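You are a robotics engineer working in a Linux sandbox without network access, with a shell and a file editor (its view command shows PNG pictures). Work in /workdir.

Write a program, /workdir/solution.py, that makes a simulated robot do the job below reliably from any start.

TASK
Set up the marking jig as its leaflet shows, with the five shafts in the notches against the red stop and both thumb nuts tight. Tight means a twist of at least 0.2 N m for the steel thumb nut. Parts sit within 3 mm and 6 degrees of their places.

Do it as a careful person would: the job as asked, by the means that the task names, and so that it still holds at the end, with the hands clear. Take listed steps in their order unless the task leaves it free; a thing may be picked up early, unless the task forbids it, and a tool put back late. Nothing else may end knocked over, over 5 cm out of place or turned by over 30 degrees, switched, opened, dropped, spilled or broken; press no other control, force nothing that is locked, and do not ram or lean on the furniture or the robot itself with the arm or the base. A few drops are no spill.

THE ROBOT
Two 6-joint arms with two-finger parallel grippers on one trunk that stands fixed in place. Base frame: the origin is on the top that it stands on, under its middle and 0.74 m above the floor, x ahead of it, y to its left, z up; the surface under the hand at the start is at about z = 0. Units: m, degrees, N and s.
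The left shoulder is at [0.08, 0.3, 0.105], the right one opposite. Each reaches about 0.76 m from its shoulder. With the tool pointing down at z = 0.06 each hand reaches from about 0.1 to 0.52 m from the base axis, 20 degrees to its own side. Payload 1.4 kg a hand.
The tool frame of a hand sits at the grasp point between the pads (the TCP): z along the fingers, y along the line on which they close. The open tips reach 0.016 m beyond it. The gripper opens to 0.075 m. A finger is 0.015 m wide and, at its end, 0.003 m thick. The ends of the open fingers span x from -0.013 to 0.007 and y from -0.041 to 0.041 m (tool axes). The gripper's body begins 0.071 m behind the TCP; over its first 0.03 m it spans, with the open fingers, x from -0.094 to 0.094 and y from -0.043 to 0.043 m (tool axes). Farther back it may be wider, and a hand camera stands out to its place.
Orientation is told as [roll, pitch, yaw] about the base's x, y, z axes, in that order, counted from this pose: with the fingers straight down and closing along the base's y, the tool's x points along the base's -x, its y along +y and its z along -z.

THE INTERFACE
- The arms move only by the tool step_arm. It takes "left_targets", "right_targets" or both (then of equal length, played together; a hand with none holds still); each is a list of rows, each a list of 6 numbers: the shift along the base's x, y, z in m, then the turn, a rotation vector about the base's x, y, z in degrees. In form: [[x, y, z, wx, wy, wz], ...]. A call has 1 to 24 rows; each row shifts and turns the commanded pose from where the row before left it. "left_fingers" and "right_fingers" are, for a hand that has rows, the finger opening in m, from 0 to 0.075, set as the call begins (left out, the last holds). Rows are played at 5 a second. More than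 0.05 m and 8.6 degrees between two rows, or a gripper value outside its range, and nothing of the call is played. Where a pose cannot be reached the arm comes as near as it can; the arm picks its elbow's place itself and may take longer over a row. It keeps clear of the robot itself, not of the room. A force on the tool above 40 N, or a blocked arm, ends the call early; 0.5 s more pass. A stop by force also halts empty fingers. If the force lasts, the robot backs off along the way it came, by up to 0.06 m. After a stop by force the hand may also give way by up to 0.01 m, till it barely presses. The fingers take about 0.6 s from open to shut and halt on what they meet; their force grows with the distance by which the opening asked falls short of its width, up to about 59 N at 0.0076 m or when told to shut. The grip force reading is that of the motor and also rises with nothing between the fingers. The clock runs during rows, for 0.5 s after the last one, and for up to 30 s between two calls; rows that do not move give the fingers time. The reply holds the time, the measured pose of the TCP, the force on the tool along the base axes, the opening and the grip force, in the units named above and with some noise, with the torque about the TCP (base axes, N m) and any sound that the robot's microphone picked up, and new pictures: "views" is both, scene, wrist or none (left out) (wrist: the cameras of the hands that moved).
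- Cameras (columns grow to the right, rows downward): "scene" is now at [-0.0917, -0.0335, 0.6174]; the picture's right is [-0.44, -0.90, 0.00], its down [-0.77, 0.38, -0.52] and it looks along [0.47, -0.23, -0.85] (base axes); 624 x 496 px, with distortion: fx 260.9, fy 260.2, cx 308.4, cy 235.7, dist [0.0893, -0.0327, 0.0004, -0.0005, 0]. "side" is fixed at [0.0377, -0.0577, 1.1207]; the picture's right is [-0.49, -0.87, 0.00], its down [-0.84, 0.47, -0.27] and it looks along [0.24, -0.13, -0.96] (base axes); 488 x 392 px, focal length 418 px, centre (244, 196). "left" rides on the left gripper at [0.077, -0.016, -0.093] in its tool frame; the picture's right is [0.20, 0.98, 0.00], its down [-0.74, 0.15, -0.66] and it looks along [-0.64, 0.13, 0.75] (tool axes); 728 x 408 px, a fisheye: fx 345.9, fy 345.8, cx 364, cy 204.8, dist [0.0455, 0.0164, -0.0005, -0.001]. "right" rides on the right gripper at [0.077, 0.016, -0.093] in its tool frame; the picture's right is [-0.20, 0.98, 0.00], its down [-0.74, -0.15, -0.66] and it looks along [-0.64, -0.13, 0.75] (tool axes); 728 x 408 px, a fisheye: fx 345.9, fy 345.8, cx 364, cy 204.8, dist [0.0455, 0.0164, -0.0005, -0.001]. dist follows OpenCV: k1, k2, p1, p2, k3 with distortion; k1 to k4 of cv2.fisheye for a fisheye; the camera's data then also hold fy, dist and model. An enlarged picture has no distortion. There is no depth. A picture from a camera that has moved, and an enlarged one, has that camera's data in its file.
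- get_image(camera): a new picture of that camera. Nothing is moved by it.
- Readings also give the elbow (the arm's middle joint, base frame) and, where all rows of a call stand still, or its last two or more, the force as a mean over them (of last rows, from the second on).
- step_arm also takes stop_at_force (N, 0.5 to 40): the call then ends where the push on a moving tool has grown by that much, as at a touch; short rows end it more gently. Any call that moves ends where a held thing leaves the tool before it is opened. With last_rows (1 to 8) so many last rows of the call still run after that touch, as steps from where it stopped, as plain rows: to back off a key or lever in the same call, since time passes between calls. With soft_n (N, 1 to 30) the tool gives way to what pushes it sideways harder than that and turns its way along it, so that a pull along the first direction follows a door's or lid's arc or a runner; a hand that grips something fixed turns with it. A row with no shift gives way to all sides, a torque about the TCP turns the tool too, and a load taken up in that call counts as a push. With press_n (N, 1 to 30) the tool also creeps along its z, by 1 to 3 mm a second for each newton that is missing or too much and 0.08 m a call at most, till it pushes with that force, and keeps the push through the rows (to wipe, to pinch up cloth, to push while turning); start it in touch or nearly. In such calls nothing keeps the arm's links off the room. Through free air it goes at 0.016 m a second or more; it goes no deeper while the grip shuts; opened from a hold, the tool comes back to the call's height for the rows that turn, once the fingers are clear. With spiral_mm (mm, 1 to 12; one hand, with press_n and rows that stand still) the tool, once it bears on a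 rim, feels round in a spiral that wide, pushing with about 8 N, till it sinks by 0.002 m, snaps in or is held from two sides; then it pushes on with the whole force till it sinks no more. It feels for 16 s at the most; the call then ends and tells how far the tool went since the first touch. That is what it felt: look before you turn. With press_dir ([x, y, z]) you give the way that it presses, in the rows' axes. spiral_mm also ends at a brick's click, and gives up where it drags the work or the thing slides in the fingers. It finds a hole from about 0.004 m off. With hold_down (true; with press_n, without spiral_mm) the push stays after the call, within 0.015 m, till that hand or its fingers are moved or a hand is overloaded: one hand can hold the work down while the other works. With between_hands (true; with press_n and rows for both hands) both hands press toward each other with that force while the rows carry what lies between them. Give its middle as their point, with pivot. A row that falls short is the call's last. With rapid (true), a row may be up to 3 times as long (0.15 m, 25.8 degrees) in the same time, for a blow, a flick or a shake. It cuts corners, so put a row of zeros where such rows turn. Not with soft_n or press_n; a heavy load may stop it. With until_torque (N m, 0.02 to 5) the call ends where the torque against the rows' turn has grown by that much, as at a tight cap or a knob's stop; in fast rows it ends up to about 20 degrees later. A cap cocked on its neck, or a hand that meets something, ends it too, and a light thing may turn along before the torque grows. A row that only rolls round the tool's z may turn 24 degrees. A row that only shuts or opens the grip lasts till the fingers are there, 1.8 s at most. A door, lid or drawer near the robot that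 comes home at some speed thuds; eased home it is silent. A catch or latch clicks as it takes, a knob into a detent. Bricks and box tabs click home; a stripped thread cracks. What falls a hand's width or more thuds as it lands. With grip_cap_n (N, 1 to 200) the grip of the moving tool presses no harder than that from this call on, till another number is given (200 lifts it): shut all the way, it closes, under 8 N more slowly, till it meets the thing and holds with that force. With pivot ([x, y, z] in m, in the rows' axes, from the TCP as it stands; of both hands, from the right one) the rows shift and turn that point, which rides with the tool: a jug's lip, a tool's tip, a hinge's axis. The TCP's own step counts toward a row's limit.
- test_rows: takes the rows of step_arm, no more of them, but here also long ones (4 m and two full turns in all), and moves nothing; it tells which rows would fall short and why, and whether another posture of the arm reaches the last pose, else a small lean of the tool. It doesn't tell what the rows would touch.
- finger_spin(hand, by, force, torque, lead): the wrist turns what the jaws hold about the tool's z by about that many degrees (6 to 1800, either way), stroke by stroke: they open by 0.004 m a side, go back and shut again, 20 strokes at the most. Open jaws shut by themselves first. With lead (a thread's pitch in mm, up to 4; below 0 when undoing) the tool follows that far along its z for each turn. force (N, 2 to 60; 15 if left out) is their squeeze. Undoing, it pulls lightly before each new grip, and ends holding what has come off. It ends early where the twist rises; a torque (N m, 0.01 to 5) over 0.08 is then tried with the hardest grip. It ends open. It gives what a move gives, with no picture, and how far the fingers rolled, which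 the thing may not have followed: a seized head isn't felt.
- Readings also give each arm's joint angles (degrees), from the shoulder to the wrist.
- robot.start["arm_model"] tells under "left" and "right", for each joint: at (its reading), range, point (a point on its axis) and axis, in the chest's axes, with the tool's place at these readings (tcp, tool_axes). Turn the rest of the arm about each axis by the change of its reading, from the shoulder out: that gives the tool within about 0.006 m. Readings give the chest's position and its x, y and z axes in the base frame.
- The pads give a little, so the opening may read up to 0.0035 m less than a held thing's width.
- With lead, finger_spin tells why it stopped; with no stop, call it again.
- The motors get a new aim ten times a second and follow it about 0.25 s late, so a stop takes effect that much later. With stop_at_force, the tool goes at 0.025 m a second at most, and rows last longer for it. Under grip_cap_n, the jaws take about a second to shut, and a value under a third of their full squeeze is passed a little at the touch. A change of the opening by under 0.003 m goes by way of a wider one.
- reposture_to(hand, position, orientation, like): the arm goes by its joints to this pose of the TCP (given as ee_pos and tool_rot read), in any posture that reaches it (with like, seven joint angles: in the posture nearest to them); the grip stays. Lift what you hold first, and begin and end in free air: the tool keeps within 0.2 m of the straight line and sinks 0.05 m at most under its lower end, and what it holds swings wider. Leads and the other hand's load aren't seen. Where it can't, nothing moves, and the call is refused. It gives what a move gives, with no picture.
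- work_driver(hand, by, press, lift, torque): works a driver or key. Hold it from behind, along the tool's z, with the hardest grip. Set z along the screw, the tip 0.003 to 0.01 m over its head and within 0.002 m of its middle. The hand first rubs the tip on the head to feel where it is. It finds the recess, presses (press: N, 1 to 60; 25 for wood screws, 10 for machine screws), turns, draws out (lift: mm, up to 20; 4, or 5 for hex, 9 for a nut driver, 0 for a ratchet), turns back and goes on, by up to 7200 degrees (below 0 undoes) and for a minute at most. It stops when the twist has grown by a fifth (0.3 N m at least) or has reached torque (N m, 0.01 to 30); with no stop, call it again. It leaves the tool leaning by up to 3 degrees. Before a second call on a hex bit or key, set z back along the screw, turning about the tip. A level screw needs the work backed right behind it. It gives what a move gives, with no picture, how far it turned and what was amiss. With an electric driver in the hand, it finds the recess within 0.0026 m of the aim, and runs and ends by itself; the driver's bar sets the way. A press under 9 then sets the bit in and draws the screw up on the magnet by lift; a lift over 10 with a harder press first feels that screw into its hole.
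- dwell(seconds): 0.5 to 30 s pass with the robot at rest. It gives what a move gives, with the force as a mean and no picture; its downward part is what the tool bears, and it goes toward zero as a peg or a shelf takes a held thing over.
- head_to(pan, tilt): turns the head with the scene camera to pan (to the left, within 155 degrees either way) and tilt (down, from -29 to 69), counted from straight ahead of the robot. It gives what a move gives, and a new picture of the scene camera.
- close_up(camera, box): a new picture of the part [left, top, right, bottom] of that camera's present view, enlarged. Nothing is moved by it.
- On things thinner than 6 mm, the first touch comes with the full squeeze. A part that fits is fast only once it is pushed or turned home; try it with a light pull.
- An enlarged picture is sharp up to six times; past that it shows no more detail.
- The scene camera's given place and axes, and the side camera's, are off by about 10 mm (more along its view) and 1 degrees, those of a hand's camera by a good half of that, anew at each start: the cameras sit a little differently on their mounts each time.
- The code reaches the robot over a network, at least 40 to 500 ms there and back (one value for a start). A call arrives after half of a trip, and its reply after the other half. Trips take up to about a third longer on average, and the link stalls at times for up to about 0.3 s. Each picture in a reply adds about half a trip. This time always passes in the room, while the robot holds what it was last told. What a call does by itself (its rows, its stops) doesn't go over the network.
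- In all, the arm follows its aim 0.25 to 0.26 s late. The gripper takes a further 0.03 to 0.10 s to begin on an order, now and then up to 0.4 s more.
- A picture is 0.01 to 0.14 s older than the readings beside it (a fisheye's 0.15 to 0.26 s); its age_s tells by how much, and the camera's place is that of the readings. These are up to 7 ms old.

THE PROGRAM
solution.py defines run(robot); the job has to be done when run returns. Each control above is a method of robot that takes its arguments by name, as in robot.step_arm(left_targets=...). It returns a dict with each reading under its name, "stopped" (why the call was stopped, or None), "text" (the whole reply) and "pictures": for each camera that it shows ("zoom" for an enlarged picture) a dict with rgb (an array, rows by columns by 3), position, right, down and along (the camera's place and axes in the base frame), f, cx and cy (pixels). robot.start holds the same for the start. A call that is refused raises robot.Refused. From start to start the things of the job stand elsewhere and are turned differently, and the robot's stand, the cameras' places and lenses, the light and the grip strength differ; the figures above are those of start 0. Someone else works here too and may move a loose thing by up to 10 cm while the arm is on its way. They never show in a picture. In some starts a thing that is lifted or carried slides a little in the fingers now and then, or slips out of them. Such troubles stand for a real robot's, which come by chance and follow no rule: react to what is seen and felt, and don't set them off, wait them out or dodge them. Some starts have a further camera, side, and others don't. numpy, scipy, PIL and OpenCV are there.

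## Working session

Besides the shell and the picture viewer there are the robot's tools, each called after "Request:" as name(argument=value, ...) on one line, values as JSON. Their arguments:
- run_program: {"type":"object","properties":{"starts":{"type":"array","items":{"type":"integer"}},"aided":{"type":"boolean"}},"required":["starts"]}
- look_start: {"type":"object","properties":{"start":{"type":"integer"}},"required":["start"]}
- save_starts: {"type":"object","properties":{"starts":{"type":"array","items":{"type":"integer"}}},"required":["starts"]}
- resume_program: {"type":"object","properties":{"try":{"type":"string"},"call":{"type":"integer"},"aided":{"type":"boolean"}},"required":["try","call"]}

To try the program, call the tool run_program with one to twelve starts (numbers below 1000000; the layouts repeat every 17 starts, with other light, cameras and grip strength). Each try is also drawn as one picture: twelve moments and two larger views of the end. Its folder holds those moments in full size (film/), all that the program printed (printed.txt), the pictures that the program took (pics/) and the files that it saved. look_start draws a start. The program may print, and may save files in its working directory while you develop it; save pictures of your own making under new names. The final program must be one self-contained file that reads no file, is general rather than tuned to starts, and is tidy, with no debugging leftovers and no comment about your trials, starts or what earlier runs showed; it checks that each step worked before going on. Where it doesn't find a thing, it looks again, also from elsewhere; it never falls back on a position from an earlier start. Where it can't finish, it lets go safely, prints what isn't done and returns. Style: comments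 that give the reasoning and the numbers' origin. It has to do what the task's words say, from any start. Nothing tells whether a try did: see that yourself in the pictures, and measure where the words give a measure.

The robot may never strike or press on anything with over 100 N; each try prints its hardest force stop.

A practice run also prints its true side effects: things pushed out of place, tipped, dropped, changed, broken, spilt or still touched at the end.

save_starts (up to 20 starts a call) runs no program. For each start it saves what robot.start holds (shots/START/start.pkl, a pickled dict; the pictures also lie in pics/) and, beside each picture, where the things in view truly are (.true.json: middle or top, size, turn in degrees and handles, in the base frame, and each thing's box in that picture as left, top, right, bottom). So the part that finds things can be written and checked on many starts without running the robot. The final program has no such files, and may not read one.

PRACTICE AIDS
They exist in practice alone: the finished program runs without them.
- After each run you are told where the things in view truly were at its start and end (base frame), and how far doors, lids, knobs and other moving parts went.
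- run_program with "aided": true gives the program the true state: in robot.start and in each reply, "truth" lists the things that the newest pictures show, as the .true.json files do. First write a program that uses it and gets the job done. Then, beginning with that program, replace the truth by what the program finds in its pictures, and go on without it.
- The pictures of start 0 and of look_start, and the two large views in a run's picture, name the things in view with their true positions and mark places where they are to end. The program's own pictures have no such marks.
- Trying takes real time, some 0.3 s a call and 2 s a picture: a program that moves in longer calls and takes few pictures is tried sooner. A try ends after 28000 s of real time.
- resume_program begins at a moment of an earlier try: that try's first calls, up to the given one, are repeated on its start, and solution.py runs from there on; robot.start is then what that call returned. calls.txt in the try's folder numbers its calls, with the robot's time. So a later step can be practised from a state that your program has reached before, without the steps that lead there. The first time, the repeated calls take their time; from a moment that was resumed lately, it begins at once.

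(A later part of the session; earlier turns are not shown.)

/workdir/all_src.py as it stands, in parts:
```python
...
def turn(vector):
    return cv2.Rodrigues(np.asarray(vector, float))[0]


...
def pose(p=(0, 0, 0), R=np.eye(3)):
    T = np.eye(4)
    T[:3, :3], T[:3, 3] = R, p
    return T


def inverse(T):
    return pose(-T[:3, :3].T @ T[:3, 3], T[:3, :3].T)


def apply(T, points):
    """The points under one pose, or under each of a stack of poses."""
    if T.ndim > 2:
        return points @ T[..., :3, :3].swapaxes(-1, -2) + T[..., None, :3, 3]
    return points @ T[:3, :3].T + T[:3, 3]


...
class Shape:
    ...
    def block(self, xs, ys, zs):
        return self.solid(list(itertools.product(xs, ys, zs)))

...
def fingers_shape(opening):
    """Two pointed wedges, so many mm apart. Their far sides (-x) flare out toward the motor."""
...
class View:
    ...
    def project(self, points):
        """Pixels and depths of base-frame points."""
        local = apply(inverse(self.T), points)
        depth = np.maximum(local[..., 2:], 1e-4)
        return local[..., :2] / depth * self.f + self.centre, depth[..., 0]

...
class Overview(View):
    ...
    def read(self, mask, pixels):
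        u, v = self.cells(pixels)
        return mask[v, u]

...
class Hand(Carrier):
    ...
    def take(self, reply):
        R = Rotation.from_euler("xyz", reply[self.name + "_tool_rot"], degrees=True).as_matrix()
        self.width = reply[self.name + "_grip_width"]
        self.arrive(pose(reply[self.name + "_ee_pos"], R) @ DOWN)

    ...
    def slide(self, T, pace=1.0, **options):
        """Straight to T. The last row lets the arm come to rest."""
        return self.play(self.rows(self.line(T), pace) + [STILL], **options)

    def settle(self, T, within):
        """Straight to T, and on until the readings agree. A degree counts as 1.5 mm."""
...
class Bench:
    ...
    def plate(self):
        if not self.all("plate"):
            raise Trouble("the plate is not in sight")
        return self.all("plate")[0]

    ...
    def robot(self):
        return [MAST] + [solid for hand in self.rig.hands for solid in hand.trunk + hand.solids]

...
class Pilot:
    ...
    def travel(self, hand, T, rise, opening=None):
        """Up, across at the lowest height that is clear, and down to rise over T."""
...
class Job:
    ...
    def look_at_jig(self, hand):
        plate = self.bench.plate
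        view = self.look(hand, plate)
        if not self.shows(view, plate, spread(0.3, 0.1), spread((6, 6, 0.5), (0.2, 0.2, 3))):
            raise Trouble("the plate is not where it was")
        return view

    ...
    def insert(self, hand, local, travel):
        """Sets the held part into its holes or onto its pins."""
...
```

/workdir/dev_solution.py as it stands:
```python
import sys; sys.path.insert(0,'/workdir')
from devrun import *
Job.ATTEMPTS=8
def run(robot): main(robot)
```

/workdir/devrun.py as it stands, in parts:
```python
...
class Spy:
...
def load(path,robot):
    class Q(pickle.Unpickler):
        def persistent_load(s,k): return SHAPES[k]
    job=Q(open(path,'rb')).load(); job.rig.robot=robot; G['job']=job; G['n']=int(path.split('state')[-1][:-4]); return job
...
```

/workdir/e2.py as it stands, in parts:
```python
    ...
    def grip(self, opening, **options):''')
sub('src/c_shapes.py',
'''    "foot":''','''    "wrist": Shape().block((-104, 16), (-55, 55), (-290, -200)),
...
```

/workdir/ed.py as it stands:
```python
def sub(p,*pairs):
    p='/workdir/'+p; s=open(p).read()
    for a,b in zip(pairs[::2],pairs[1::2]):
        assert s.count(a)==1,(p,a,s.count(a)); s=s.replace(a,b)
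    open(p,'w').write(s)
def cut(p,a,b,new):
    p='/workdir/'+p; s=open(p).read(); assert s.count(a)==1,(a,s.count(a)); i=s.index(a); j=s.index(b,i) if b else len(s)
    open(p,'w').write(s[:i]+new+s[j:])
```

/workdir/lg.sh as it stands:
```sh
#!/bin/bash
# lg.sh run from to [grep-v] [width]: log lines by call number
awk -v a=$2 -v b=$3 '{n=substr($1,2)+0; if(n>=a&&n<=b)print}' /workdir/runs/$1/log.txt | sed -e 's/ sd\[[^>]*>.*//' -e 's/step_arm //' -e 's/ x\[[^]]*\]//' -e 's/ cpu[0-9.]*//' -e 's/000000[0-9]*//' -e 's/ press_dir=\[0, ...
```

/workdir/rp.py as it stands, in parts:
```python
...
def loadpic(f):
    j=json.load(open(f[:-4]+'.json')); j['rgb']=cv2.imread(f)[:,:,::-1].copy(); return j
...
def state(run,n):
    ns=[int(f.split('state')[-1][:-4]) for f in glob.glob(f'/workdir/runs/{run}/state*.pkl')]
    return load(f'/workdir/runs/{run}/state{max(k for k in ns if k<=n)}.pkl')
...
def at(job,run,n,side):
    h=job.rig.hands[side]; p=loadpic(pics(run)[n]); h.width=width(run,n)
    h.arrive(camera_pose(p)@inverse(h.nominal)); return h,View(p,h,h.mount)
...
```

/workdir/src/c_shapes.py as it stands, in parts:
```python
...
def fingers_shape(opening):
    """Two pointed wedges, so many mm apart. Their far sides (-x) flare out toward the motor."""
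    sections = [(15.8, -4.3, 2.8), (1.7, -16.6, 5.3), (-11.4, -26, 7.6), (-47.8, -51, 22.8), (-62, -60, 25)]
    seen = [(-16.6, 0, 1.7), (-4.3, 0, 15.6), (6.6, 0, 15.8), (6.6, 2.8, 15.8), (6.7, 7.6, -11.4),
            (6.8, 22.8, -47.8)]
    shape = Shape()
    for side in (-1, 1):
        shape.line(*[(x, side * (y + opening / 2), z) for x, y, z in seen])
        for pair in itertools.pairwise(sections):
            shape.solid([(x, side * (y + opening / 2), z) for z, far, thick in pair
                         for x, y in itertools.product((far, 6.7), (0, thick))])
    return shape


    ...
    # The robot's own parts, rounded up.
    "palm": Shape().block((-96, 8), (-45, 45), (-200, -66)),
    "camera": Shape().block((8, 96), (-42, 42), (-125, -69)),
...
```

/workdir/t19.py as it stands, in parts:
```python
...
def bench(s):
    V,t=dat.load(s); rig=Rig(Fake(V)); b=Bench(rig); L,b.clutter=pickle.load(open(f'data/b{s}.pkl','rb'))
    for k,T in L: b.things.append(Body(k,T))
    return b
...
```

```bash
cd /workdir; ./lg.sh 020_start57 119 165 'orient\|see [a-z]* s' 230; ./lg.sh 020_start57 200 223 'orient\|see [a-z]* s' 230 | grep -v THINGS
```

```text
[119] SITS True 1.3
[119] SAVED leg
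[119] LEG rail right cost0.9 last=True from[181 -364 11] tilt15 to[277 -132 27] tilt15 grip[-17 0 7]
[119] look tool[327.3 -131.8 63.6] rail@plate[-0.2 18.9 27.7] z[-0.006 -0.000 1.000] TRUE[0.0 19.0 27.0] tilt0
[120] . f=0.026 r24[-142.4 -254.9 30.0 -2.2 18.0 -140.7] ->[205.2 -389.3 96.1][-0.3 12.7 -48.9] F[1 0 0] M[-0.01 0.01 0.00] w25.8 
[121] . f=0.026 r1 ->[205.3 -389.1 96.0][-0.3 12.8 -48.9] F[1 -0 -1] M[-0.03 -0.02 0.00] w25.8 
[122] look tool[194.2 -377.9 97.2] rail@plate[230.6 -128.9 11.0] z[-0.009 0.002 1.000] TRUE[230.0 -128.0 11.0] tilt0
[123] .  r3[-4.3 -0.6 -55.8 0.2 0.9 0.1] ->[200.0 -391.1 44.2][-0.3 13.3 -49.1] F[0 0 -0] M[0.04 0.02 -0.03] w25.8 
[124] PICK
[124] look tool[189.3 -379.6 45.7] rail@plate[230.8 -129.1 10.9] z[-0.004 -0.007 1.000] TRUE[230.0 -128.0 11.0] tilt0
[125] .  r2[1.8 2.6 -2.9 0.4 -0.5 0.1] ->[200.0 -389.1 41.1][-0.1 13.5 -49.0] F[-0 -0 1] M[0.00 0.02 0.06] w25.8 
[126] .  r4[0.2 -0.1 -25.1 -0.0 -0.1 0.1] ->[201.3 -388.4 16.3][-0.1 13.5 -48.9] F[-0 -1 3] M[-0.05 -0.06 0.04] w25.7 
[127] . f=0.0 r3 ->[201.2 -388.5 16.4][-0.3 13.4 -48.8] F[-1 -0 1] M[0.07 0.07 0.05] w15.8 
[128] .  r7[1.2 -0.7 32.4 -0.3 -0.4 -0.0] ->[204.1 -389.3 40.6][-0.2 12.6 -48.7] F[1 -1 -3] M[-0.10 -0.03 0.01] w15.8 
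[129] see rail* s0.88 n413 z2.0 off[0.6 0.7 1.3 -0.4 0.3 -0.0]
[129] INSERT
[129] look tool[192.8 -377.6 42.0] held[14.4 0.1 10.7] z[0.26 0.00 -0.96] rail@plate[231.2 -127.1 34.9] z[-0.021 -0.010 1.000] TRUE[231.0 -126.0 35.0] tilt1
[130] .  r24[102.2 210.6 138.6 -27.0 -10.1 117.4] ->[304.3 -175.6 182.9][-8.2 0.6 69.8] F[-1 -0 -2] M[0.04 -0.06 -0.03] w15.8 
[131] .  r8[-12.4 62.4 -97.0 -13.9 8.8 20.6] ->[291.8 -111.3 85.2][0.0 13.7 91.9] F[0 1 -0] M[0.00 -0.01 -0.05] w15.8 
[132] see rail* s0.84 n403 z0.4 off[-0.0 -0.0 -0.0 -0.1 0.1 0.0]
[132] look tool[274.2 -108.4 85.3] held[14.4 0.1 10.7] z[0.26 0.00 -0.97] rail@plate[-7.5 -32.2 79.0] z[0.001 0.009 1.000] TRUE[-7.0 -32.0 78.0] tilt1
[133] .  r4[3.3 -7.4 -36.0 -0.1 -0.5 0.1] ->[295.7 -119.2 48.2][-0.3 13.6 91.6] F[-0 0 1] M[-0.04 0.10 0.00] w15.8 
[134] see rail* s0.83 n408 z0.4 off[0.0 -0.0 0.0 0.0 0.1 -0.0]
[134] look tool[278.0 -116.5 48.4] held[14.4 0.1 10.7] z[0.26 0.00 -0.96] rail@plate[0.6 -28.2 42.1] z[0.003 0.005 1.000] TRUE[1.0 -28.0 41.0] tilt1
[135] .  r2[-2.0 1.3 3.1 -0.1 -0.3 0.7] ->[295.1 -118.7 49.3][-0.6 14.1 92.1] F[-0 -1 -1] M[0.04 0.03 0.00] w15.8 
[136] .  r2[-0.2 1.5 -0.5 0.4 0.0 -0.1] ->[294.7 -116.6 49.2][-0.8 13.9 92.3] F[-0 1 -1] M[0.04 0.05 0.01] w15.8 
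[137] .  r2[0.1 -1.3 0.2 -0.1 0.2 -0.2] ->[294.9 -117.1 49.2][-0.7 13.8 92.2] F[0 0 -3] M[-0.01 0.00 -0.01] w15.8 
[138] .  r3[0.5 0.8 -15.2 -0.1 0.1 0.0] ->[293.8 -116.9 40.9][-0.7 13.8 92.1] F[-1 -0 2] M[0.44 -0.09 0.03] w15.8 
[139] .  r2[0.2 0.4 -7.8 0.1 -0.1 -0.0] ->[293.8 -116.4 40.5][-0.8 13.7 92.1] F[1 0 6] M[0.77 -0.11 0.08] w15.8 
[140] . press_n=5 r4 ->[293.7 -116.5 40.5][-0.8 13.7 92.1] F[1 -0 5] M[0.62 -0.05 0.06] w15.8 
[141] see rail* s0.84 n409 z0.5 off[0.0 -0.0 0.0 0.0 0.0 0.0]
[141] look tool[276.7 -115.6 41.1] held[14.4 0.1 10.7] z[0.26 0.00 -0.96] rail@plate[-0.3 -29.2 34.8] z[-0.002 -0.001 1.000] TRUE[0.0 -29.0 34.0] tilt0
[142] . press_n=14 r4 ->[294.4 -115.8 39.7][-0.9 13.6 92.0] F[1 2 11] M[1.00 -0.12 0.11] w15.8 
[143] see rail* s0.84 n409 z0.2 off[0.0 -0.0 -0.0 0.0 0.0 0.0]
[143] look tool[276.6 -115.7 41.0] held[14.4 0.1 10.7] z[0.26 0.00 -0.96] rail@plate[-0.3 -29.2 34.7] z[-0.002 -0.002 1.000] TRUE[0.0 -29.0 34.0] tilt0
[144] .  r3[0.3 -2.4 26.8 -0.0 -0.4 0.1] ->[293.8 -117.8 42.4][-0.6 14.0 92.1] F[1 2 -2] M[0.05 -0.01 -0.01] w15.8 
[145] .  r2[1.4 1.4 13.1 0.5 -0.5 0.0] ->[295.4 -117.0 56.6][-1.1 13.5 92.0] F[0 0 -3] M[0.05 -0.01 0.01] w15.8 
[146] .  r2[-1.9 -1.4 -6.7 -0.7 0.6 -0.0] ->[294.1 -117.6 53.8][-0.8 13.8 92.3] F[-1 -1 -1] M[0.00 -0.05 -0.01] w15.8 
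[147] see rail* s0.83 n407 z0.1 off[0.0 0.0 -0.0 -0.0 -0.0 0.0]
[147] look tool[276.4 -116.3 54.5] held[14.4 0.1 10.7] z[0.26 0.00 -0.96] rail@plate[-0.2 -29.0 47.8] z[-0.003 -0.000 1.000] TRUE[0.0 -29.0 47.0] tilt0
[148] see rail* s0.84 n404 z0.1 off[-0.0 0.0 -0.0 -0.0 0.0 0.0]
[148] look tool[276.4 -116.3 54.5] held[14.4 0.1 10.7] z[0.26 0.00 -0.96] rail@plate[-0.2 -29.1 47.6] z[-0.002 -0.002 1.000] TRUE[0.0 -29.0 47.0] tilt0
[149] .  r2[0.9 -0.1 -3.5 0.2 0.0 0.2] ->[294.5 -116.8 51.2][-0.8 13.7 92.3] F[-0 -0 -0] M[0.01 0.04 0.01] w15.8 
[150] .  r2[0.1 -0.2 -1.3 0.0 0.0 -0.1] ->[294.6 -117.1 51.3][-0.8 13.7 92.2] F[-0 -1 -1] M[0.04 0.04 -0.06] w15.8 
[151] .  r2[0.0 0.1 -1.1 0.1 -0.0 0.0] ->[295.0 -117.2 48.9][-0.7 13.8 92.3] F[0 -1 -1] M[0.07 0.02 0.01] w15.8 
[152] .  r2[-0.2 0.7 2.1 0.4 -0.3 -0.1] ->[294.8 -116.8 49.0][-0.8 13.8 92.2] F[-0 -0 -1] M[0.01 0.02 0.02] w15.8 
[153] .  r3[-0.2 0.0 -15.3 -0.4 0.3 -0.0] ->[293.9 -116.7 40.9][-0.9 13.8 92.1] F[-0 -0 2] M[0.52 -0.11 0.08] w15.8 
[154] .  r2[0.2 0.4 -7.9 0.1 -0.1 -0.0] ->[294.6 -116.2 40.3][-1.0 13.6 92.0] F[2 3 7] M[0.68 -0.04 0.03] w15.8 
[155] . press_n=5 r4 ->[294.5 -116.7 40.1][-1.1 13.5 91.9] F[1 0 6] M[0.44 0.03 -0.06] w15.8 
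[156] see rail* s0.84 n407 z0.1 off
[156] look tool[276.2 -116.1 41.2] held[14.4 0.0 10.7] z[0.26 0.00 -0.96] rail@plate[-0.5 -29.1 34.3] z[0.001 -0.006 1.000] TRUE[0.0 -29.0 34.0] tilt0
[157] . press_n=14 r4 ->[294.6 -116.1 39.2][-1.2 13.4 91.9] F[2 2 10] M[0.93 -0.03 0.06] w15.8 
[158] see rail* s0.85 n411 z0.1 off[0.0 0.0 0.0 0.0 -0.0 0.0]
[158] look tool[276.1 -116.2 41.0] held[14.4 0.0 10.7] z[0.26 0.00 -0.96] rail@plate[-0.5 -29.1 34.3] z[0.001 -0.007 1.000] TRUE[0.0 -29.0 34.0] tilt0
[159] .  r3[0.4 -3.1 26.0 -0.0 -0.3 0.2] ->[293.7 -117.7 45.0][-1.1 13.6 92.2] F[2 2 -2] M[0.02 0.02 -0.05] w15.8 
[160] .  r2[1.3 1.4 9.9 0.5 -0.4 0.0] ->[294.9 -117.5 53.9][-1.4 13.2 92.3] F[-0 0 -2] M[0.03 -0.02 -0.01] w15.8 
[161] see rail* s0.83 n409 z0.1 off[-0.0 -0.0 -0.0 -0.0 -0.0 0.0]
[161] look tool[276.2 -116.7 54.9] held[14.4 0.0 10.7] z[0.26 0.00 -0.96] rail@plate[-0.5 -28.3 47.3] z[0.007 -0.009 1.000] TRUE[0.0 -28.0 46.0] tilt1
[162] see rail* s0.84 n409 z0.1 off[0.0 0.0 -0.0 0.0 0.0 -0.0]
[162] look tool[276.2 -116.7 54.8] held[14.4 0.0 10.7] z[0.26 0.00 -0.96] rail@plate[-0.7 -28.3 47.1] z[0.008 -0.011 1.000] TRUE[0.0 -28.0 46.0] tilt1
[163] .  r2[-0.5 -1.0 -4.9 -0.7 0.8 -0.3] ->[295.3 -119.0 52.6][-1.1 13.6 92.2] F[-2 -3 -3] M[0.07 -0.02 -0.06] w15.8 
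[164] .  r2[-1.1 1.2 -2.7 0.0 0.3 0.0] ->[294.8 -117.8 50.4][-1.0 13.7 92.3] F[0 0 -1] M[0.06 -0.02 0.00] w15.8 
[165] .  r2[-0.3 -0.2 -0.4 0.1 0.2 -0.1] ->[294.9 -118.2 49.9][-0.7 13.5 92.3] F[0 0 -2] M[0.03 -0.03 0.00] w15.8 
[200] cand rail 0.83 s0.80 [162 -89 11] z[-0.01 0.01 1.00]
[200] cand rail 0.23 s0.30 [239 582 11] z[-0.00 0.00 1.00]
[200] SAVED leg
[200] LEG rail right cost0.3 last=True from[162 -89 11] tilt1 to[276 -132 27] tilt0 grip[-1 0 8]
[201] . f=0.026 r12[71.2 2.1 -333.1 0.9 81.0 3.0] ->[319.1 -299.6 184.3][0.1 -30.1 0.0] F[-2 -1 -3] M[0.06 -0.07 0.08] w25.4 
[202] . f=0.026 r13[-139.5 211.2 -83.8 -14.4 22.3 61.3] ->[178.1 -87.5 97.5][-0.6 -2.1 61.5] F[-1 -0 -0] M[0.05 0.00 0.01] w25.4 
[203] look tool[161.0 -88.1 96.5] rail@plate[-44.8 -142.7 11.4] z[-0.005 -0.010 1.000] TRUE[-45.0 -143.0 11.0] tilt0
[204] .  r3[0.0 -1.9 -55.1 -0.1 0.3 -0.2] ->[179.6 -88.1 44.9][-0.6 -1.9 61.5] F[-0 1 0] M[0.01 0.03 -0.02] w25.4 
[205] PICK
[205] look tool[162.1 -89.0 44.2] rail@plate[-44.9 -143.0 11.7] z[-0.005 -0.005 1.000] TRUE[-45.0 -143.0 11.0] tilt0
[206] .  r4[-0.6 0.0 -25.9 0.4 0.2 -0.0] ->[177.8 -89.9 17.8][-0.3 -1.8 61.5] F[-1 -1 2] M[0.04 -0.02 -0.01] w25.4 
[207] .  r2[1.9 3.7 2.2 0.5 -0.2 -0.2] ->[178.8 -87.6 18.5][-0.2 -2.0 61.3] F[-0 -1 -0] M[0.00 0.06 0.01] w25.4 
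[208] . f=0.0 r3 ->[179.1 -87.5 18.4][-0.2 -2.1 61.3] F[1 -0 -0] M[-0.07 0.00 -0.04] w15.6 
[209] .  r7[0.0 -0.6 31.3 0.2 -0.1 0.0] ->[178.8 -87.3 44.8][-0.2 -2.0 61.3] F[0 0 -2] M[-0.01 -0.03 0.02] w15.6 
[210] see rail* s0.80 n388 z1.3 off[-0.2 -0.4 0.8 0.1 -0.2 0.0]
[210] INSERT
[210] look tool[162.2 -88.5 44.7] held[-0.2 0.0 6.3] z[0.00 0.00 -1.00] rail@plate[-45.4 -142.6 38.4] z[-0.004 -0.004 1.000] TRUE[-45.0 -142.0 37.0] tilt0
[211] .  r8[116.2 -46.7 38.4 -1.3 -1.0 30.5] ->[295.7 -133.8 87.0][-1.6 -1.6 91.6] F[-1 -0 -2] M[0.00 -0.05 -0.02] w15.6 
[212] see rail* s0.83 n386 z0.2 off[0.0 -0.0 0.1 -0.0 -0.0 0.0]
[212] look tool[275.9 -131.1 86.2] held[-0.2 0.0 6.2] z[0.00 0.00 -1.00] rail@plate[-1.4 -29.8 80.3] z[0.005 -0.006 1.000] TRUE[-1.0 -29.0 80.0] tilt1
[213] .  r5[0.5 -0.7 -38.6 -0.4 0.4 0.3] ->[294.9 -134.9 50.4][-1.0 -1.1 91.7] F[1 0 -0] M[-0.02 0.02 -0.03] w15.6 
[214] see rail* s0.85 n388 z0.4 off[0.0 -0.0 0.0 -0.0 0.0 -0.0]
[214] look tool[274.9 -132.7 49.6] held[-0.2 -0.0 6.2] z[0.00 0.00 -1.00] rail@plate[0.3 -30.6 43.8] z[-0.003 0.005 1.000] TRUE[1.0 -30.0 43.0] tilt1
[215] .  r2[2.0 1.1 0.7 0.4 -0.5 0.2] ->[295.9 -133.9 49.7][-1.2 -1.3 92.3] F[2 1 -2] M[0.00 -0.08 0.02] w15.6 
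[216] .  r2[0.9 1.0 -0.4 -0.0 -0.0 -0.5] ->[296.1 -133.5 48.4][-1.3 -1.3 91.7] F[-0 -1 -2] M[-0.03 0.00 0.02] w15.6 
[217] .  r3[-1.4 -0.9 -14.8 -0.2 0.2 0.0] ->[296.2 -134.3 34.7][-1.1 -1.3 91.7] F[0 0 -1] M[-0.03 -0.01 0.02] w15.6 
[218] .  r2[-0.0 -0.0 -2.4 -0.0 0.0 0.0] ->[296.2 -134.0 34.6][-1.1 -1.3 91.7] F[1 1 2] M[-0.19 0.07 0.00] w15.6 
[219] . press_n=5 r4 ->[296.3 -134.0 34.2][-1.2 -1.3 91.7] F[1 1 5] M[-0.04 0.05 0.01] w15.6 
[220] see rail* s0.86 n392 z0.4 off[0.0 0.0 0.0 -0.1 0.0 -0.1]
[220] LET_GO
[220] look tool[276.2 -132.3 33.8] plate@plate[0.0 0.0 0.0] z[-0.000 -0.000 1.000] TRUE[0.0 0.0 33.0] tilt0
[221] . f=0.026 r3 ->[296.7 -133.4 33.7][-1.2 -1.4 91.8] F[0 1 2] M[-0.02 0.06 0.00] w25.6 
[222] .  r3[0.3 0.9 39.1 0.3 -0.5 0.1] ->[297.2 -132.5 65.9][-1.5 -1.5 91.8] F[1 0 -1] M[0.03 0.01 -0.01] w25.6 
[222] CONFIRM
[223] SITS True 1.6
[223] SAVED leg
[223] LEG sleeve left cost0.4 last=True from[434 102 29] tilt8 to[299 -28 31] tilt7 grip[-2 0 15]
[223] look tool[277.6 -131.1 65.0] rail@plate[-0.1 -29.4 27.9] z[-0.005 0.006 1.000] TRUE[0.0 -29.0 27.0] tilt0
```

```bash
cd /workdir; cat > solution.py <<'EOF'
import sys; sys.path.insert(0,'/workdir')
from devrun import *
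def run(robot):
    job=load('/workdir/runs/020_start57/state20.pkl',Spy(robot))
    hand=job.rig.hands[1]; plate=job.bench.plate
    hand.take(robot.start)
    studs=[apply(plate.T,np.array([x,-5,66.])*MM) for x in (-104,104)]
    k=int(np.argmin([s[1] for s in studs])); sl=np.array([(-104,104)[k],-5,66.])*MM
    R=turn(np.array([0,0,90*DEG]))@turn(np.array([0,20*DEG,0]))@DOWN[:3,:3]
    def tool(d,y,z):
        s=apply(plate.T,sl); return pose(np.array([s[0],s[1]-d*MM,z*MM])-y*MM*R[:,1],R)
    job.pilot.travel(hand,tool(40,0,85),0.03,0.016)
    job.look_at_jig(hand)
    for y in (0,14,-14,24,-24,36,-36):
        for d in (35,50,65,80,95,110,125):
            hand.settle(tool(d,y,75),2*MM)
            if d in (35,80):
                try: job.look_at_jig(hand)
                except Trouble: pass
                hand.settle(tool(d,y,75),1.5*MM)
            r=hand.slide(tool(d,y,20),0.15,stop_at_force=3)
            p=apply(inverse(hand.T),apply(plate.T,sl))/MM
            print(f'y{y} d{d} stud in tool',p.round(1),'z',round(hand.T[2,3]/MM,1),bool(r['stopped']),r['right_ft_force'],r['right_ft_torque'])
            hand.slide(tool(d,y,75))
EOF
grep -n . runs/020_start57/calls.txt | sed -n 18,23p | cut -c1-150
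```

```text
18:18 15.2 s close_up
19:19 15.4 s close_up
20:20 15.7 s close_up
21:21 48.8 s step_arm
22:22 54.5 s step_arm
23:23 55.5 s step_arm
```

Request:
resume_program(try="020_start57", call=20, aided=true)

```text
start 57: the program ran to its end; ended at 330 s after 197 calls; force stops 0; side effects: none; picture: runs/021_start57/film.png
truly, at the start (base frame, m): jig plate middle [0.325, -0.14, 0.033], turned -90.0 degrees; locating dowel middle [0.371, 0.164, 0.021], turned -86.0 degrees; brass sleeve middle [0.399, 0.205, 0.016], turned -111.0 degrees; notched rail middle [0.168, -0.174, 0.011], turned 99.0 degrees; locating dowel middle [0.427, 0.168, 0.021], turned -86.0 degrees; brass sleeve middle [0.456, 0.092, 0.03], turned -124.0 degrees; notched rail middle [0.197, -0.37, 0.011], turned -51.0 degrees; red stop middle [0.418, -0.447, 0.014], turned -137.0 degrees; clamp bar middle [0.438, -0.128, 0.006], turned -97.0 degrees; steel shaft middle [0.284, 0.258, 0.009], turned -157.0 degrees; steel shaft middle [0.279, 0.172, 0.02], turned -92.0 degrees; steel shaft middle [0.278, 0.14, 0.02], turned -92.0 degrees; steel shaft middle [0.277, 0.108, 0.02], turned -92.0 degrees; steel shaft middle [0.143, 0.037, 0.006], turned 133.0 degrees; steel thumb nut middle [0.387, 0.057, 0.024], turned 145.0 degrees; steel thumb nut middle [0.435, 0.053, 0.024], turned 94.0 degrees
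truly, at the end (base frame, m): jig plate middle [0.325, -0.14, 0.033], turned -90.0 degrees; locating dowel middle [0.371, 0.164, 0.021], turned -86.0 degrees; brass sleeve middle [0.399, 0.205, 0.016], turned -111.0 degrees; notched rail middle [0.168, -0.174, 0.011], turned 99.0 degrees; locating dowel middle [0.427, 0.168, 0.021], turned -86.0 degrees; brass sleeve middle [0.456, 0.092, 0.03], turned -124.0 degrees; notched rail middle [0.197, -0.37, 0.011], turned -51.0 degrees; red stop middle [0.418, -0.447, 0.014], turned -137.0 degrees; clamp bar middle [0.438, -0.128, 0.006], turned -97.0 degrees; steel shaft middle [0.284, 0.258, 0.009], turned -157.0 degrees; steel shaft middle [0.279, 0.172, 0.02], turned -92.0 degrees; steel shaft middle [0.278, 0.14, 0.02], turned -92.0 degrees; steel shaft middle [0.277, 0.108, 0.02], turned -92.0 degrees; steel shaft middle [0.143, 0.037, 0.006], turned 133.0 degrees; steel thumb nut middle [0.387, 0.057, 0.024], turned 145.0 degrees; steel thumb nut middle [0.435, 0.053, 0.024], turned 94.0 degrees
 0.03, -0.01]
y24 d50 stud in tool [-45.9  24.7 -24.8] z 58.2 True [0.8, -0.5, 0.0] [0.03, 0.02, -0.04]
y24 d65 stud in tool [-57.6  22.  -34.2] z 53.1 True [0.6, 0.6, 0.1] [0.01, 0.06, 0.02]
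y24 d80 stud in tool [-69.8  23.7 -41.8] z 50.2 True [0.8, 0.4, 0.8] [0.03, 0.02, 0.01]
y24 d95 stud in tool [-94.   22.5 -25.7] z 73.5 True [2.1, 1.8, -0.3] [-0.02, -0.04, -0.07]
y24 d110 stud in tool [-107.8   23.4  -29.9] z 74.0 True [-1.7, 0.0, -2.3] [0.03, -0.04, 0.02]
y24 d125 stud in tool [-102.3   23.4  -83.1] z 22.3 False [-0.7, -0.7, 0.7] [-0.03, 0.04, -0.03]
y-24 d35 stud in tool [-23.7 -28.5 -46.6] z 31.1 True [0.6, 0.0, 0.0] [-0.06, 0.06, -0.01]
y-24 d50 stud in tool [-50.1 -24.3  -9. ] z 74.2 True [-0.5, -0.4, -1.3] [0.02, 0.0, 0.01]
y-24 d65 stud in tool [-64.  -23.8 -15.8] z 72.7 True [-0.3, 0.0, -0.1] [0.01, 0.01, 0.0]
y-24 d80 stud in tool [-71.4 -25.4 -42.8] z 49.9 True [-1.2, -0.8, 0.3] [-0.02, 0.03, -0.03]
y-24 d95 stud in tool [-84.5 -24.7 -47.8] z 49.8 True [1.5, 1.7, 0.6] [-0.08, 0.04, -0.07]
y-24 d110 stud in tool [-102.5  -24.1  -47.5] z 56.6 True [-0.7, 0.9, 0.5] [-0.02, -0.01, -0.01]
y-24 d125 stud in tool [-118.7  -23.4  -39.1] z 69.3 True [1.6, 1.2, -0.3] [0.0, -0.08, -0.01]
y36 d35 stud in tool [-20.5  35.8 -49.6] z 25.5 True [0.0, 0.5, 0.3] [0.01, 0.01, -0.04]
y36 d50 stud in tool [-32.8  38.1 -59.9] z 20.0 False [0.3, 0.8, 1.0] [0.01, 0.03, -0.02]
y36 d65 stud in tool [-44.5  37.5 -62.8] z 21.7 False [-0.3, 1.3, 0.3] [0.05, 0.03, -0.04]
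y36 d80 stud in tool [-61.   37.5 -69.4] z 21.0 False [-0.1, -1.3, 0.6] [0.01, 0.02, 0.05]
y36 d95 stud in tool [-92.3  36.2 -23.6] z 74.3 True [-0.8, 0.3, 0.0] [0.01, -0.01, 0.02]
y36 d110 stud in tool [-105.2   35.2  -29.5] z 73.7 True [-3.3, -1.6, -1.5] [0.01, -0.08, 0.0]
y36 d125 stud in tool [-104.7   36.1  -83.8] z 22.6 False [-0.6, 0.3, 0.8] [0.01, 0.0, -0.03]
y-36 d35 stud in tool [-20.2 -37.  -48.7] z 26.5 True [0.1, 0.8, 0.2] [-0.03, 0.04, 0.01]
y-36 d50 stud in tool [-32.4 -34.4 -55.5] z 24.4 True [-1.2, -0.8, -0.1] [0.02, 0.03, -0.03]
y-36 d65 stud in tool [-49.  -37.  -56.7] z 29.1 True [0.0, -0.3, -0.2] [0.01, -0.03, 0.06]
y-36 d80 stud in tool [-66.3 -37.1 -55.2] z 36.1 True [0.0, -0.8, 1.4] [-0.04, 0.06, 0.0]
y-36 d95 stud in tool [-83.3 -37.2 -53.8] z 43.5 True [-1.9, 1.1, -0.9] [0.04, 0.04, -0.06]
y-36 d110 stud in tool [-94.  -35.7 -62. ] z 39.2 True [0.4, -0.1, -1.4] [-0.03, -0.01, -0.03]
y-36 d125 stud in tool [-109.4  -38.3  -67.9] z 39.3 True [0.5, 0.9, -0.1] [0.01, -0.02, -0.04]
```

```bash
cd /workdir; python3 - <<'EOF'
s=open('solution.py').read()
a=s.index("            r=hand.slide(tool(d,y,20)"); b=s.index("            hand.slide(tool(d,y,75))")
s=s[:a]+"""            for z in (61,47,34,21):
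                r=hand.slide(tool(d,y,z),0.25)
                held=hand.T[2,3]/MM-z
                if held>3.5: break
            p=apply(inverse(hand.T),apply(plate.T,sl))/MM
            print(f'y{y} d{d}',p.round(0),'z',round(hand.T[2,3]/MM),'HELD'*int(held>3.5),round(r['right_ft_force'][2]))
"""+s[b:]
s=s.replace("for y in (0,14,-14,24,-24,36,-36)","for y in (0,12,-12,24,-24,34,-34)").replace("(35,50,65,80,95,110,125)","(35,50,65,80,92,104,116)")
open('solution.py','w').write(s)
EOF
```

```text
(no output)
```

Request:
resume_program(try="020_start57", call=20, aided=true)

```text
start 57: the program crashed; ended at 245 s after 172 calls; force stops 1, the hardest at 40 N; side effects: none; picture: runs/022_start57/film.png
truly, at the start (base frame, m): jig plate middle [0.325, -0.14, 0.033], turned -90.0 degrees; locating dowel middle [0.371, 0.164, 0.021], turned -86.0 degrees; brass sleeve middle [0.399, 0.205, 0.016], turned -111.0 degrees; notched rail middle [0.168, -0.174, 0.011], turned 99.0 degrees; locating dowel middle [0.427, 0.168, 0.021], turned -86.0 degrees; brass sleeve middle [0.456, 0.092, 0.03], turned -124.0 degrees; notched rail middle [0.197, -0.37, 0.011], turned -51.0 degrees; red stop middle [0.418, -0.447, 0.014], turned -137.0 degrees; clamp bar middle [0.438, -0.128, 0.006], turned -97.0 degrees; steel shaft middle [0.284, 0.258, 0.009], turned -157.0 degrees; steel shaft middle [0.279, 0.172, 0.02], turned -92.0 degrees; steel shaft middle [0.278, 0.14, 0.02], turned -92.0 degrees; steel shaft middle [0.277, 0.108, 0.02], turned -92.0 degrees; steel shaft middle [0.143, 0.037, 0.006], turned 133.0 degrees; steel thumb nut middle [0.387, 0.057, 0.024], turned 145.0 degrees; steel thumb nut middle [0.435, 0.053, 0.024],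 turned 94.0 degrees
truly, at the end (base frame, m): jig plate middle [0.325, -0.14, 0.033], turned -90.0 degrees; locating dowel middle [0.371, 0.164, 0.021], turned -86.0 degrees; brass sleeve middle [0.399, 0.205, 0.016], turned -111.0 degrees; notched rail middle [0.168, -0.174, 0.011], turned 99.0 degrees; locating dowel middle [0.427, 0.168, 0.021], turned -86.0 degrees; brass sleeve middle [0.456, 0.092, 0.03], turned -124.0 degrees; notched rail middle [0.197, -0.37, 0.011], turned -51.0 degrees; red stop middle [0.418, -0.447, 0.014], turned -137.0 degrees; clamp bar middle [0.438, -0.128, 0.006], turned -97.0 degrees; steel shaft middle [0.284, 0.258, 0.009], turned -157.0 degrees; steel shaft middle [0.279, 0.172, 0.02], turned -92.0 degrees; steel shaft middle [0.278, 0.14, 0.02], turned -92.0 degrees; steel shaft middle [0.277, 0.108, 0.02], turned -92.0 degrees; steel shaft middle [0.143, 0.037, 0.006], turned 133.0 degrees; steel thumb nut middle [0.387, 0.057, 0.024], turned 145.0 degrees; steel thumb nut middle [0.435, 0.053, 0.024], turned 94.0 degrees
y0 d35 [-18.   0. -50.] z 25 HELD 5
y0 d50 [-31.   1. -60.] z 20  1
y0 d65 [-46.  -0. -62.] z 23  1
y0 d80 [-63.   0. -62.] z 29 HELD 7
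y0 d92 [-76.  -0. -62.] z 33 HELD 12
y0 d104 [-90.   0. -62.] z 38 HELD 6
y0 d116 [-96.   1. -77.] z 27 HELD 8
y12 d35 [-34.  14. -12.] z 66 HELD 5
y12 d50 [-45.  13. -25.] z 58 HELD 8
y12 d65 [-56.  13. -34.] z 52 HELD 5
y12 d80 [-69.  13. -43.] z 48 HELD 11
y12 d92 [-81.  12. -48.] z 48 HELD 16
y12 d104 [-91.  12. -51.] z 49 HELD 14
y12 d116 [-96.  13. -76.] z 27 HELD 8
y-12 d35 [-33. -12. -10.] z 67 HELD 5
y-12 d50 [-46. -10. -26.] z 57 HELD 8
y-12 d65 [-58. -11. -35.] z 52 HELD 3
y-12 d80 [-69. -12. -44.] z 48 HELD 15
y-12 d92 [-80. -10. -48.] z 47 HELD 14
y-12 d104 [-92. -12. -51.] z 49 HELD 17
y-12 d116 [-96. -12. -76.] z 27 HELD 8
y24 d35 [-23.  26. -49.] z 29 HELD 5
y24 d50 [-41.  27. -30.] z 52 HELD 1
y24 d65 [-57.  24. -35.] z 52 HELD 6
y24 d80 [-69.  25. -43.] z 49 HELD 14
y24 d92 [-81.  24. -48.] z 48 HELD 13
y24 d104 [-92.  23. -52.] z 48 HELD 16
Traceback (most recent call last):
  File "solution.py", line 22, in run
    r=hand.slide(tool(d,y,z),0.25)
  File "/workdir/all_src.py", line 993, in slide
    return self.play(self.rows(self.line(T), pace) + [STILL], **options)
           ~~~~~~~~~^^^^^^^^^^^^^^^^^^^^^^^^^^^^^^^^^^^^^^^^^^^^^^^^^^^^
  File "/workdir/all_src.py", line 978, in play
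    reply = self.rig.play({self: rows}, opening, **options)
  File "/workdir/all_src.py", line 1076, in play
    raise Trouble(f"the move was stopped: {reply['stopped']}")
lib.Trouble: the move was stopped: stopped in row 3 (right hand): the force on the tool passed its limit at 40 N (the readings are from after the stop); the commanded pose is now the measured one
```

```bash
cd /workdir; cp dev_solution.py solution.py; cp -r src old/src_020; python3 - <<'EOF'
from ed import *
sub('src/c_shapes.py','''    """Two pointed wedges, so many mm apart. Their far sides (-x) flare out toward the motor."""
    sections = [(15.8, -4.3, 2.8), (1.7, -16.6, 5.3), (-11.4, -26, 7.6), (-47.8, -51, 22.8), (-62, -60, 25)]
''','''    """Two pointed wedges, so many mm apart. Their far sides (-x) flare out toward the motor.

    Each section gives z, the x of the far side and the thickness, as seen and as felt against a stud.
    """
    sections = [(15.8, -4.3, 2.8), (1.7, -16.6, 5.3), (-11.4, -30, 7.6), (-42, -66, 20.4), (-50, -92, 23.2),
                (-62, -94, 25)]
''','Shape().block((-96, 8), (-45, 45), (-200, -66))','Shape().block((-96, 8), (-45, 45), (-200, -62))')
EOF
cat rp.py | head -60; cat > t52.py <<'EOF'
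from rp import *
job=state('020_start57',119); hand=job.rig.hands[1]
ims=[]
for n,w in ((122,25.8),(132,15.8)):
    pic=loadpic('020_start57',n) if False else None
EOF
```

```text
"""offline helpers: recorded pictures by call number"""
import json,glob,re,pickle,os
from lib import *
def pics(run):
    d=f'/workdir/runs/{run}'; zs=sorted(glob.glob(d+'/pics/*_zoom.png'),key=lambda f:int(f.split('/')[-1].split('_')[0]))
    calls=[int(l.split()[0]) for l in open(d+'/calls.txt') if 'close_up' in l]
    return dict(zip(calls[-len(zs):],zs))
def loadpic(f):
    j=json.load(open(f[:-4]+'.json')); j['rgb']=cv2.imread(f)[:,:,::-1].copy(); return j
def load(path,robot=None):
    class Q(pickle.Unpickler):
        def persistent_load(s,k): return SHAPES[k]
    job=Q(open(path,'rb')).load(); job.rig.robot=robot; return job
def state(run,n):
    ns=[int(f.split('state')[-1][:-4]) for f in glob.glob(f'/workdir/runs/{run}/state*.pkl')]
    return load(f'/workdir/runs/{run}/state{max(k for k in ns if k<=n)}.pkl')
def width(run,n):
    w=None
    for l in open(f'/workdir/runs/{run}/log.txt'):
        m=re.match(r'\[(\d+) .* w([\d.]+)',l)
        if m and int(m[1])<=n: w=float(m[2])*MM
    return w
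def at(job,run,n,side):
    h=job.rig.hands[side]; p=loadpic(pics(run)[n]); h.width=width(run,n)
    h.arrive(camera_pose(p)@inverse(h.nominal)); return h,View(p,h,h.mount)
def overview(job,run,n):
    """the head overview whose last tile is call n"""
    P=pics(run); head=job.rig.head
    return Overview([loadpic(P[k]) for k in range(n-9,n+1)],head,inverse(head.read))
```

```bash
cd /workdir; cat > t52.py <<'EOF'
from rp import *
job=state('020_start57',119)
ims=[]
for n in (122,132):
    h,v=at(job,'020_start57',n,1)
    im=(255*(v.rgb[:,:,::-1]/255.)**0.7).astype('u1').copy()
    for c in fingers_shape(round(h.width/MM)).corners:
        p,d=v.project(apply(h.T,c))
        cv2.polylines(im,[cv2.convexHull(np.rint(p).astype(np.int32))],True,(0,255,255),1)
    ims.append(im)
cv2.imwrite('v/m1.png',np.hstack(ims)); print(im.shape)
EOF
OMP_NUM_THREADS=1 python3 t52.py
```

```text
(728, 728, 3)
```

View /workdir/v/m1.png

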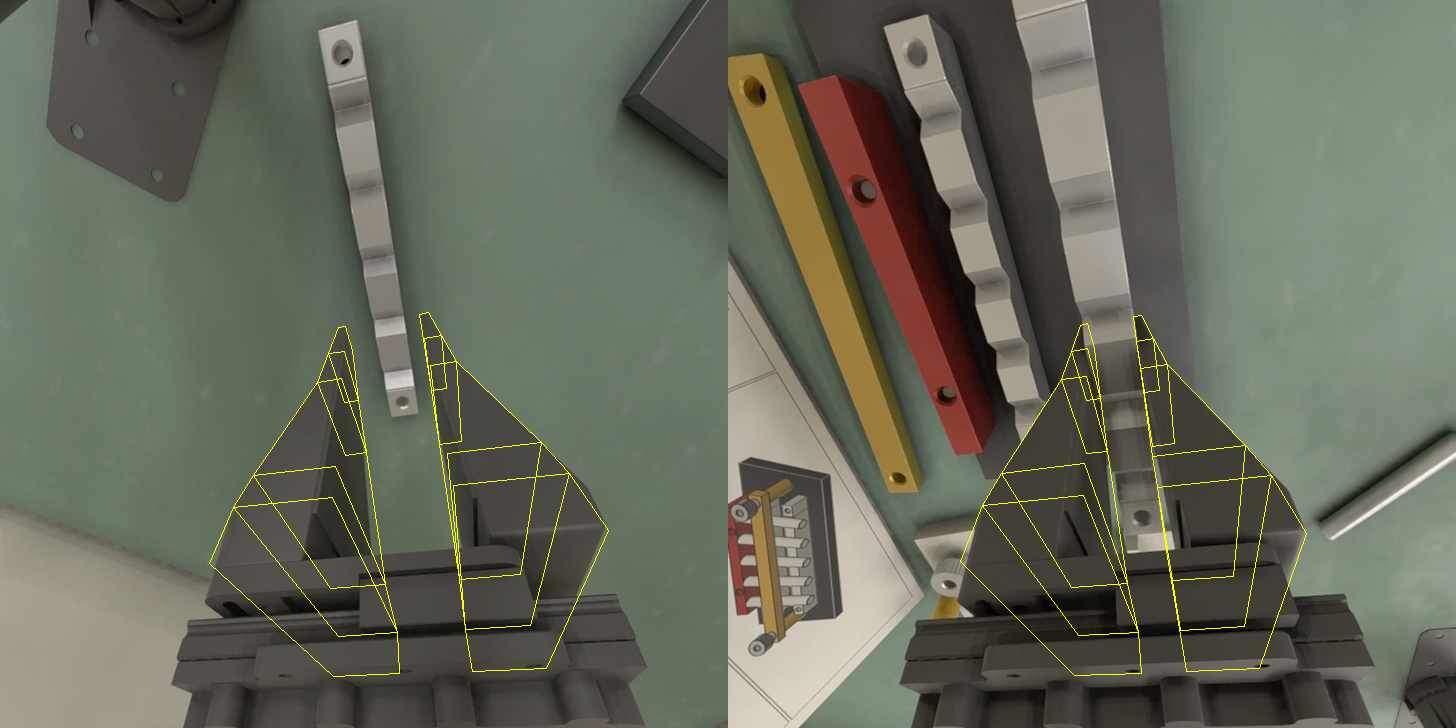

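```bash
cd /workdir; grep -E 'LEG|TROUBLE' runs/020_start65/log.txt | cut -c1-170 | tail -14; ./lg.sh 020_start55 290 302 'orient\|see [a-z]* s' 200; echo; ./lg.sh 020_start61 140 152 'orient\|see [a-z]* s' 220
```

```text
[341 535s] LEG nut right cost0.1 last=False from[462 -29 21] tilt14 to[190 -110 11] tilt3 grip[-2 -1 13] cpu149
[354 564s] TROUBLE the move was stopped: stopped in row 2 (right hand): the held thing left the tool; the commanded pose is now the measured one
[368 574s] LEG bar right cost0.6 last=True from[453 -120 6] tilt1 to[328 -126 51] tilt0 grip[16 0 12] cpu169
[389 616s] LEG nut right cost1.8 last=True from[406 37 12] tilt17 to[328 -23 66] tilt45 grip[-6 -0 10] cpu174
[471 746s] TROUBLE the nut does not catch its thread
[494 775s] LEG nut right cost0.1 last=True from[226 -471 9] tilt7 to[327 -22 66] tilt7 grip[-1 1 13] cpu206
[607 1038s] TROUBLE no hand can get at a nut
[620 1048s] TROUBLE no hand can get at a nut
[631 1052s] TROUBLE no hand can get at a nut
[642 1057s] TROUBLE no hand can get at a nut
[653 1062s] TROUBLE no hand can get at a nut
[664 1066s] TROUBLE no hand can get at a nut
[675 1072s] TROUBLE no hand can get at a nut
[686 1076s] TROUBLE no hand can get at a nut
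[290] . f=0.022 l3 ->[220.2 46.4 50.1][-1.7 5.6 -92.6] F[0 -0 1] M[0.01 0.03 -0.01] w22.0 
[291] .  l3[1.4 -0.5 37.9 -0.6 -0.3 0.1] ->[221.6 45.3 80.9][-1.6 5.5 -92.5] F[-0 0 -0] M[-0.01 0.00 0.01] w22.0 
[291] CONFIRM
[292] SITS True 1.1
[292] SAVED leg
[292] LEG shaft left cost5.2 last=False from[175 289 6] tilt38 to[240 -150 6] tilt37 grip[-12 0 -19]
[292] look tool[231.9 51.8 80.0] shaft@plate[32.1 -3.6 40.7] z[0.004 -1.000 -0.002] TRUE[32.2 -3.9 39.0] tilt7
[293] . f=0.022 l12[-48.1 228.5 14.8 23.2 8.6 51.9] ->[174.7 272.2 98.4][0.3 29.7 -39.8] F[1 -1 -0] M[-0.03 -0.02 -0.01] w22.0 
[294] look tool[185.1 278.8 100.3] shaft@plate[97.3 -232.2 6.0] z[0.784 -0.621 0.002] TRUE[96.2 -232.8 6.0] tilt0
[295] .  l3[2.5 -2.4 -58.5 3.0 7.7 0.1] ->[176.6 270.1 43.0][-2.1 37.1 -41.0] F[1 -0 0] M[0.00 0.02 -0.03] w22.0 
[296] PICK
[296] look tool[187.4 277.1 44.3] shaft@plate[97.5 -232.1 7.8] z[0.785 -0.619 0.041] TRUE[96.2 -232.8 6.0] tilt0
[297] .  l2[1.0 -0.9 0.0 1.4 2.0 0.5] ->[177.5 270.1 41.2][-2.9 39.7 -41.1] F[-1 0 1] M[0.01 -0.04 0.01] w22.0 
[298] .  l4[-1.4 0.6 -25.0 0.1 -0.2 -0.3] ->[176.8 270.5 26.3][-2.8 39.7 -41.1] F[2 -1 9] M[-0.42 -0.70 -0.06] w22.0 
[299] .  l2[0.2 -0.4 -9.2 -0.1 -0.2 -0.2] ->[176.4 271.0 27.0][-2.2 40.7 -41.2] F[5 -2 14] M[-0.65 -0.97 -0.13] w22.0 
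[300] .  l2[0.9 -1.3 -9.6 -1.1 -0.8 0.3] ->[175.3 271.7 25.8][-2.4 40.8 -41.2] F[3 -3 18] M[-0.82 -1.39 -0.14] w22.3 
[300] TROUBLE the left hand is held up
[300] RECOVER
[300] SAVED recover
[301] .  l4[-1.3 2.8 30.7 2.1 1.6 0.0] ->[176.3 272.4 28.9][-2.1 41.0 -40.8] F[-1 -0 -0] M[-0.01 -0.01 -0.02] w22.0 
[302] .  l24[167.2 27.5 281.7 -43.3 -92.9 36.9] ->[342.4 300.8 307.7][-1.5 -63.8 1.5] F[3 -0 3] M[0.02 0.09 0.03] w22.0 

[140] .  l3[3.4 -1.0 -53.4 0.6 0.2 0.0] ->[80.6 -118.8 47.3][-0.6 -4.2 -100.5] F[-1 2 -1] M[0.02 0.00 0.07] w25.5 
[141] PICK
[141] look tool[67.7 -129.4 42.2] rail@plate[45.0 -206.9 12.2] z[-0.003 -0.012 1.000] TRUE[46.0 -207.0 11.0] tilt0
[142] .  l3[0.1 -1.2 -26.1 -0.3 0.2 0.2] ->[81.5 -120.5 23.3][-0.7 -4.9 -100.2] F[0 -2 2] M[0.05 -0.02 0.03] w25.5 
[143] . f=0.0 l3 ->[80.1 -120.4 23.4][-1.0 -4.9 -100.2] F[-0 -1 1] M[0.13 -0.03 0.03] w15.6 
[144] .  l7[0.3 -0.1 34.7 -0.5 -0.0 -0.0] ->[81.3 -118.4 39.2][-1.3 -3.7 -100.2] F[-1 4 -9] M[0.28 -0.01 -0.01] w15.6 
[145] .  l2[-1.5 -1.3 8.7 -1.2 -0.1 -0.0] ->[81.0 -118.4 40.0][-1.3 -3.9 -100.2] F[-0 -3 -9] M[0.42 -0.02 -0.03] w15.6 
[146] .  l2[-0.3 -1.1 6.7 -0.9 -0.1 -0.0] ->[80.7 -118.5 41.5][-1.3 -3.8 -100.3] F[0 -3 -10] M[0.42 0.00 -0.03] w15.6 
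[147] .  l2[-0.2 -0.6 4.9 -0.9 -0.0 0.0] ->[80.6 -118.2 43.3][-1.3 -3.9 -100.3] F[-0 -3 -10] M[0.43 0.00 -0.01] w15.6 
[148] see rail* s0.77 n377 z2.7 off[-0.8 0.5 0.2 3.5 -0.5 0.0]
[148] INSERT
[148] look tool[68.0 -128.7 36.9] held[-1.0 0.1 7.2] z[-0.19 -0.00 -0.98] rail@plate[43.5 -207.3 30.0] z[0.079 -0.017 0.997] TRUE[44.0 -207.0 29.0] tilt5
[149] .  l15[172.9 43.5 44.6 -4.7 2.5 10.3] ->[79.3 -116.4 195.7][0.0 -16.4 -100.5] F[-0 -2 1] M[-0.02 0.04 -0.02] w15.6 
[149] TROUBLE the left hand did not get there
[149] RECOVER
[149] SAVED recover
[149] UNLOAD
[150] . f=0.0 l3 ->[79.9 -116.4 195.3][0.1 -16.3 -100.4] F[-1 1 0] M[-0.01 0.08 -0.02] w15.6 
[151] .  l4[-0.2 7.5 19.6 0.5 0.0 0.0] ->[79.9 -114.2 193.4][-0.1 -15.6 -100.4] F[-0 1 -2] M[0.02 0.09 -0.04] w15.6 
[152] .  l4[0.0 1.0 28.0 -7.4 -0.2 0.2] ->[83.5 -111.4 213.8][1.9 -21.0 -100.3] F[1 -10 4] M[0.09 0.06 -0.07] w15.6 
```

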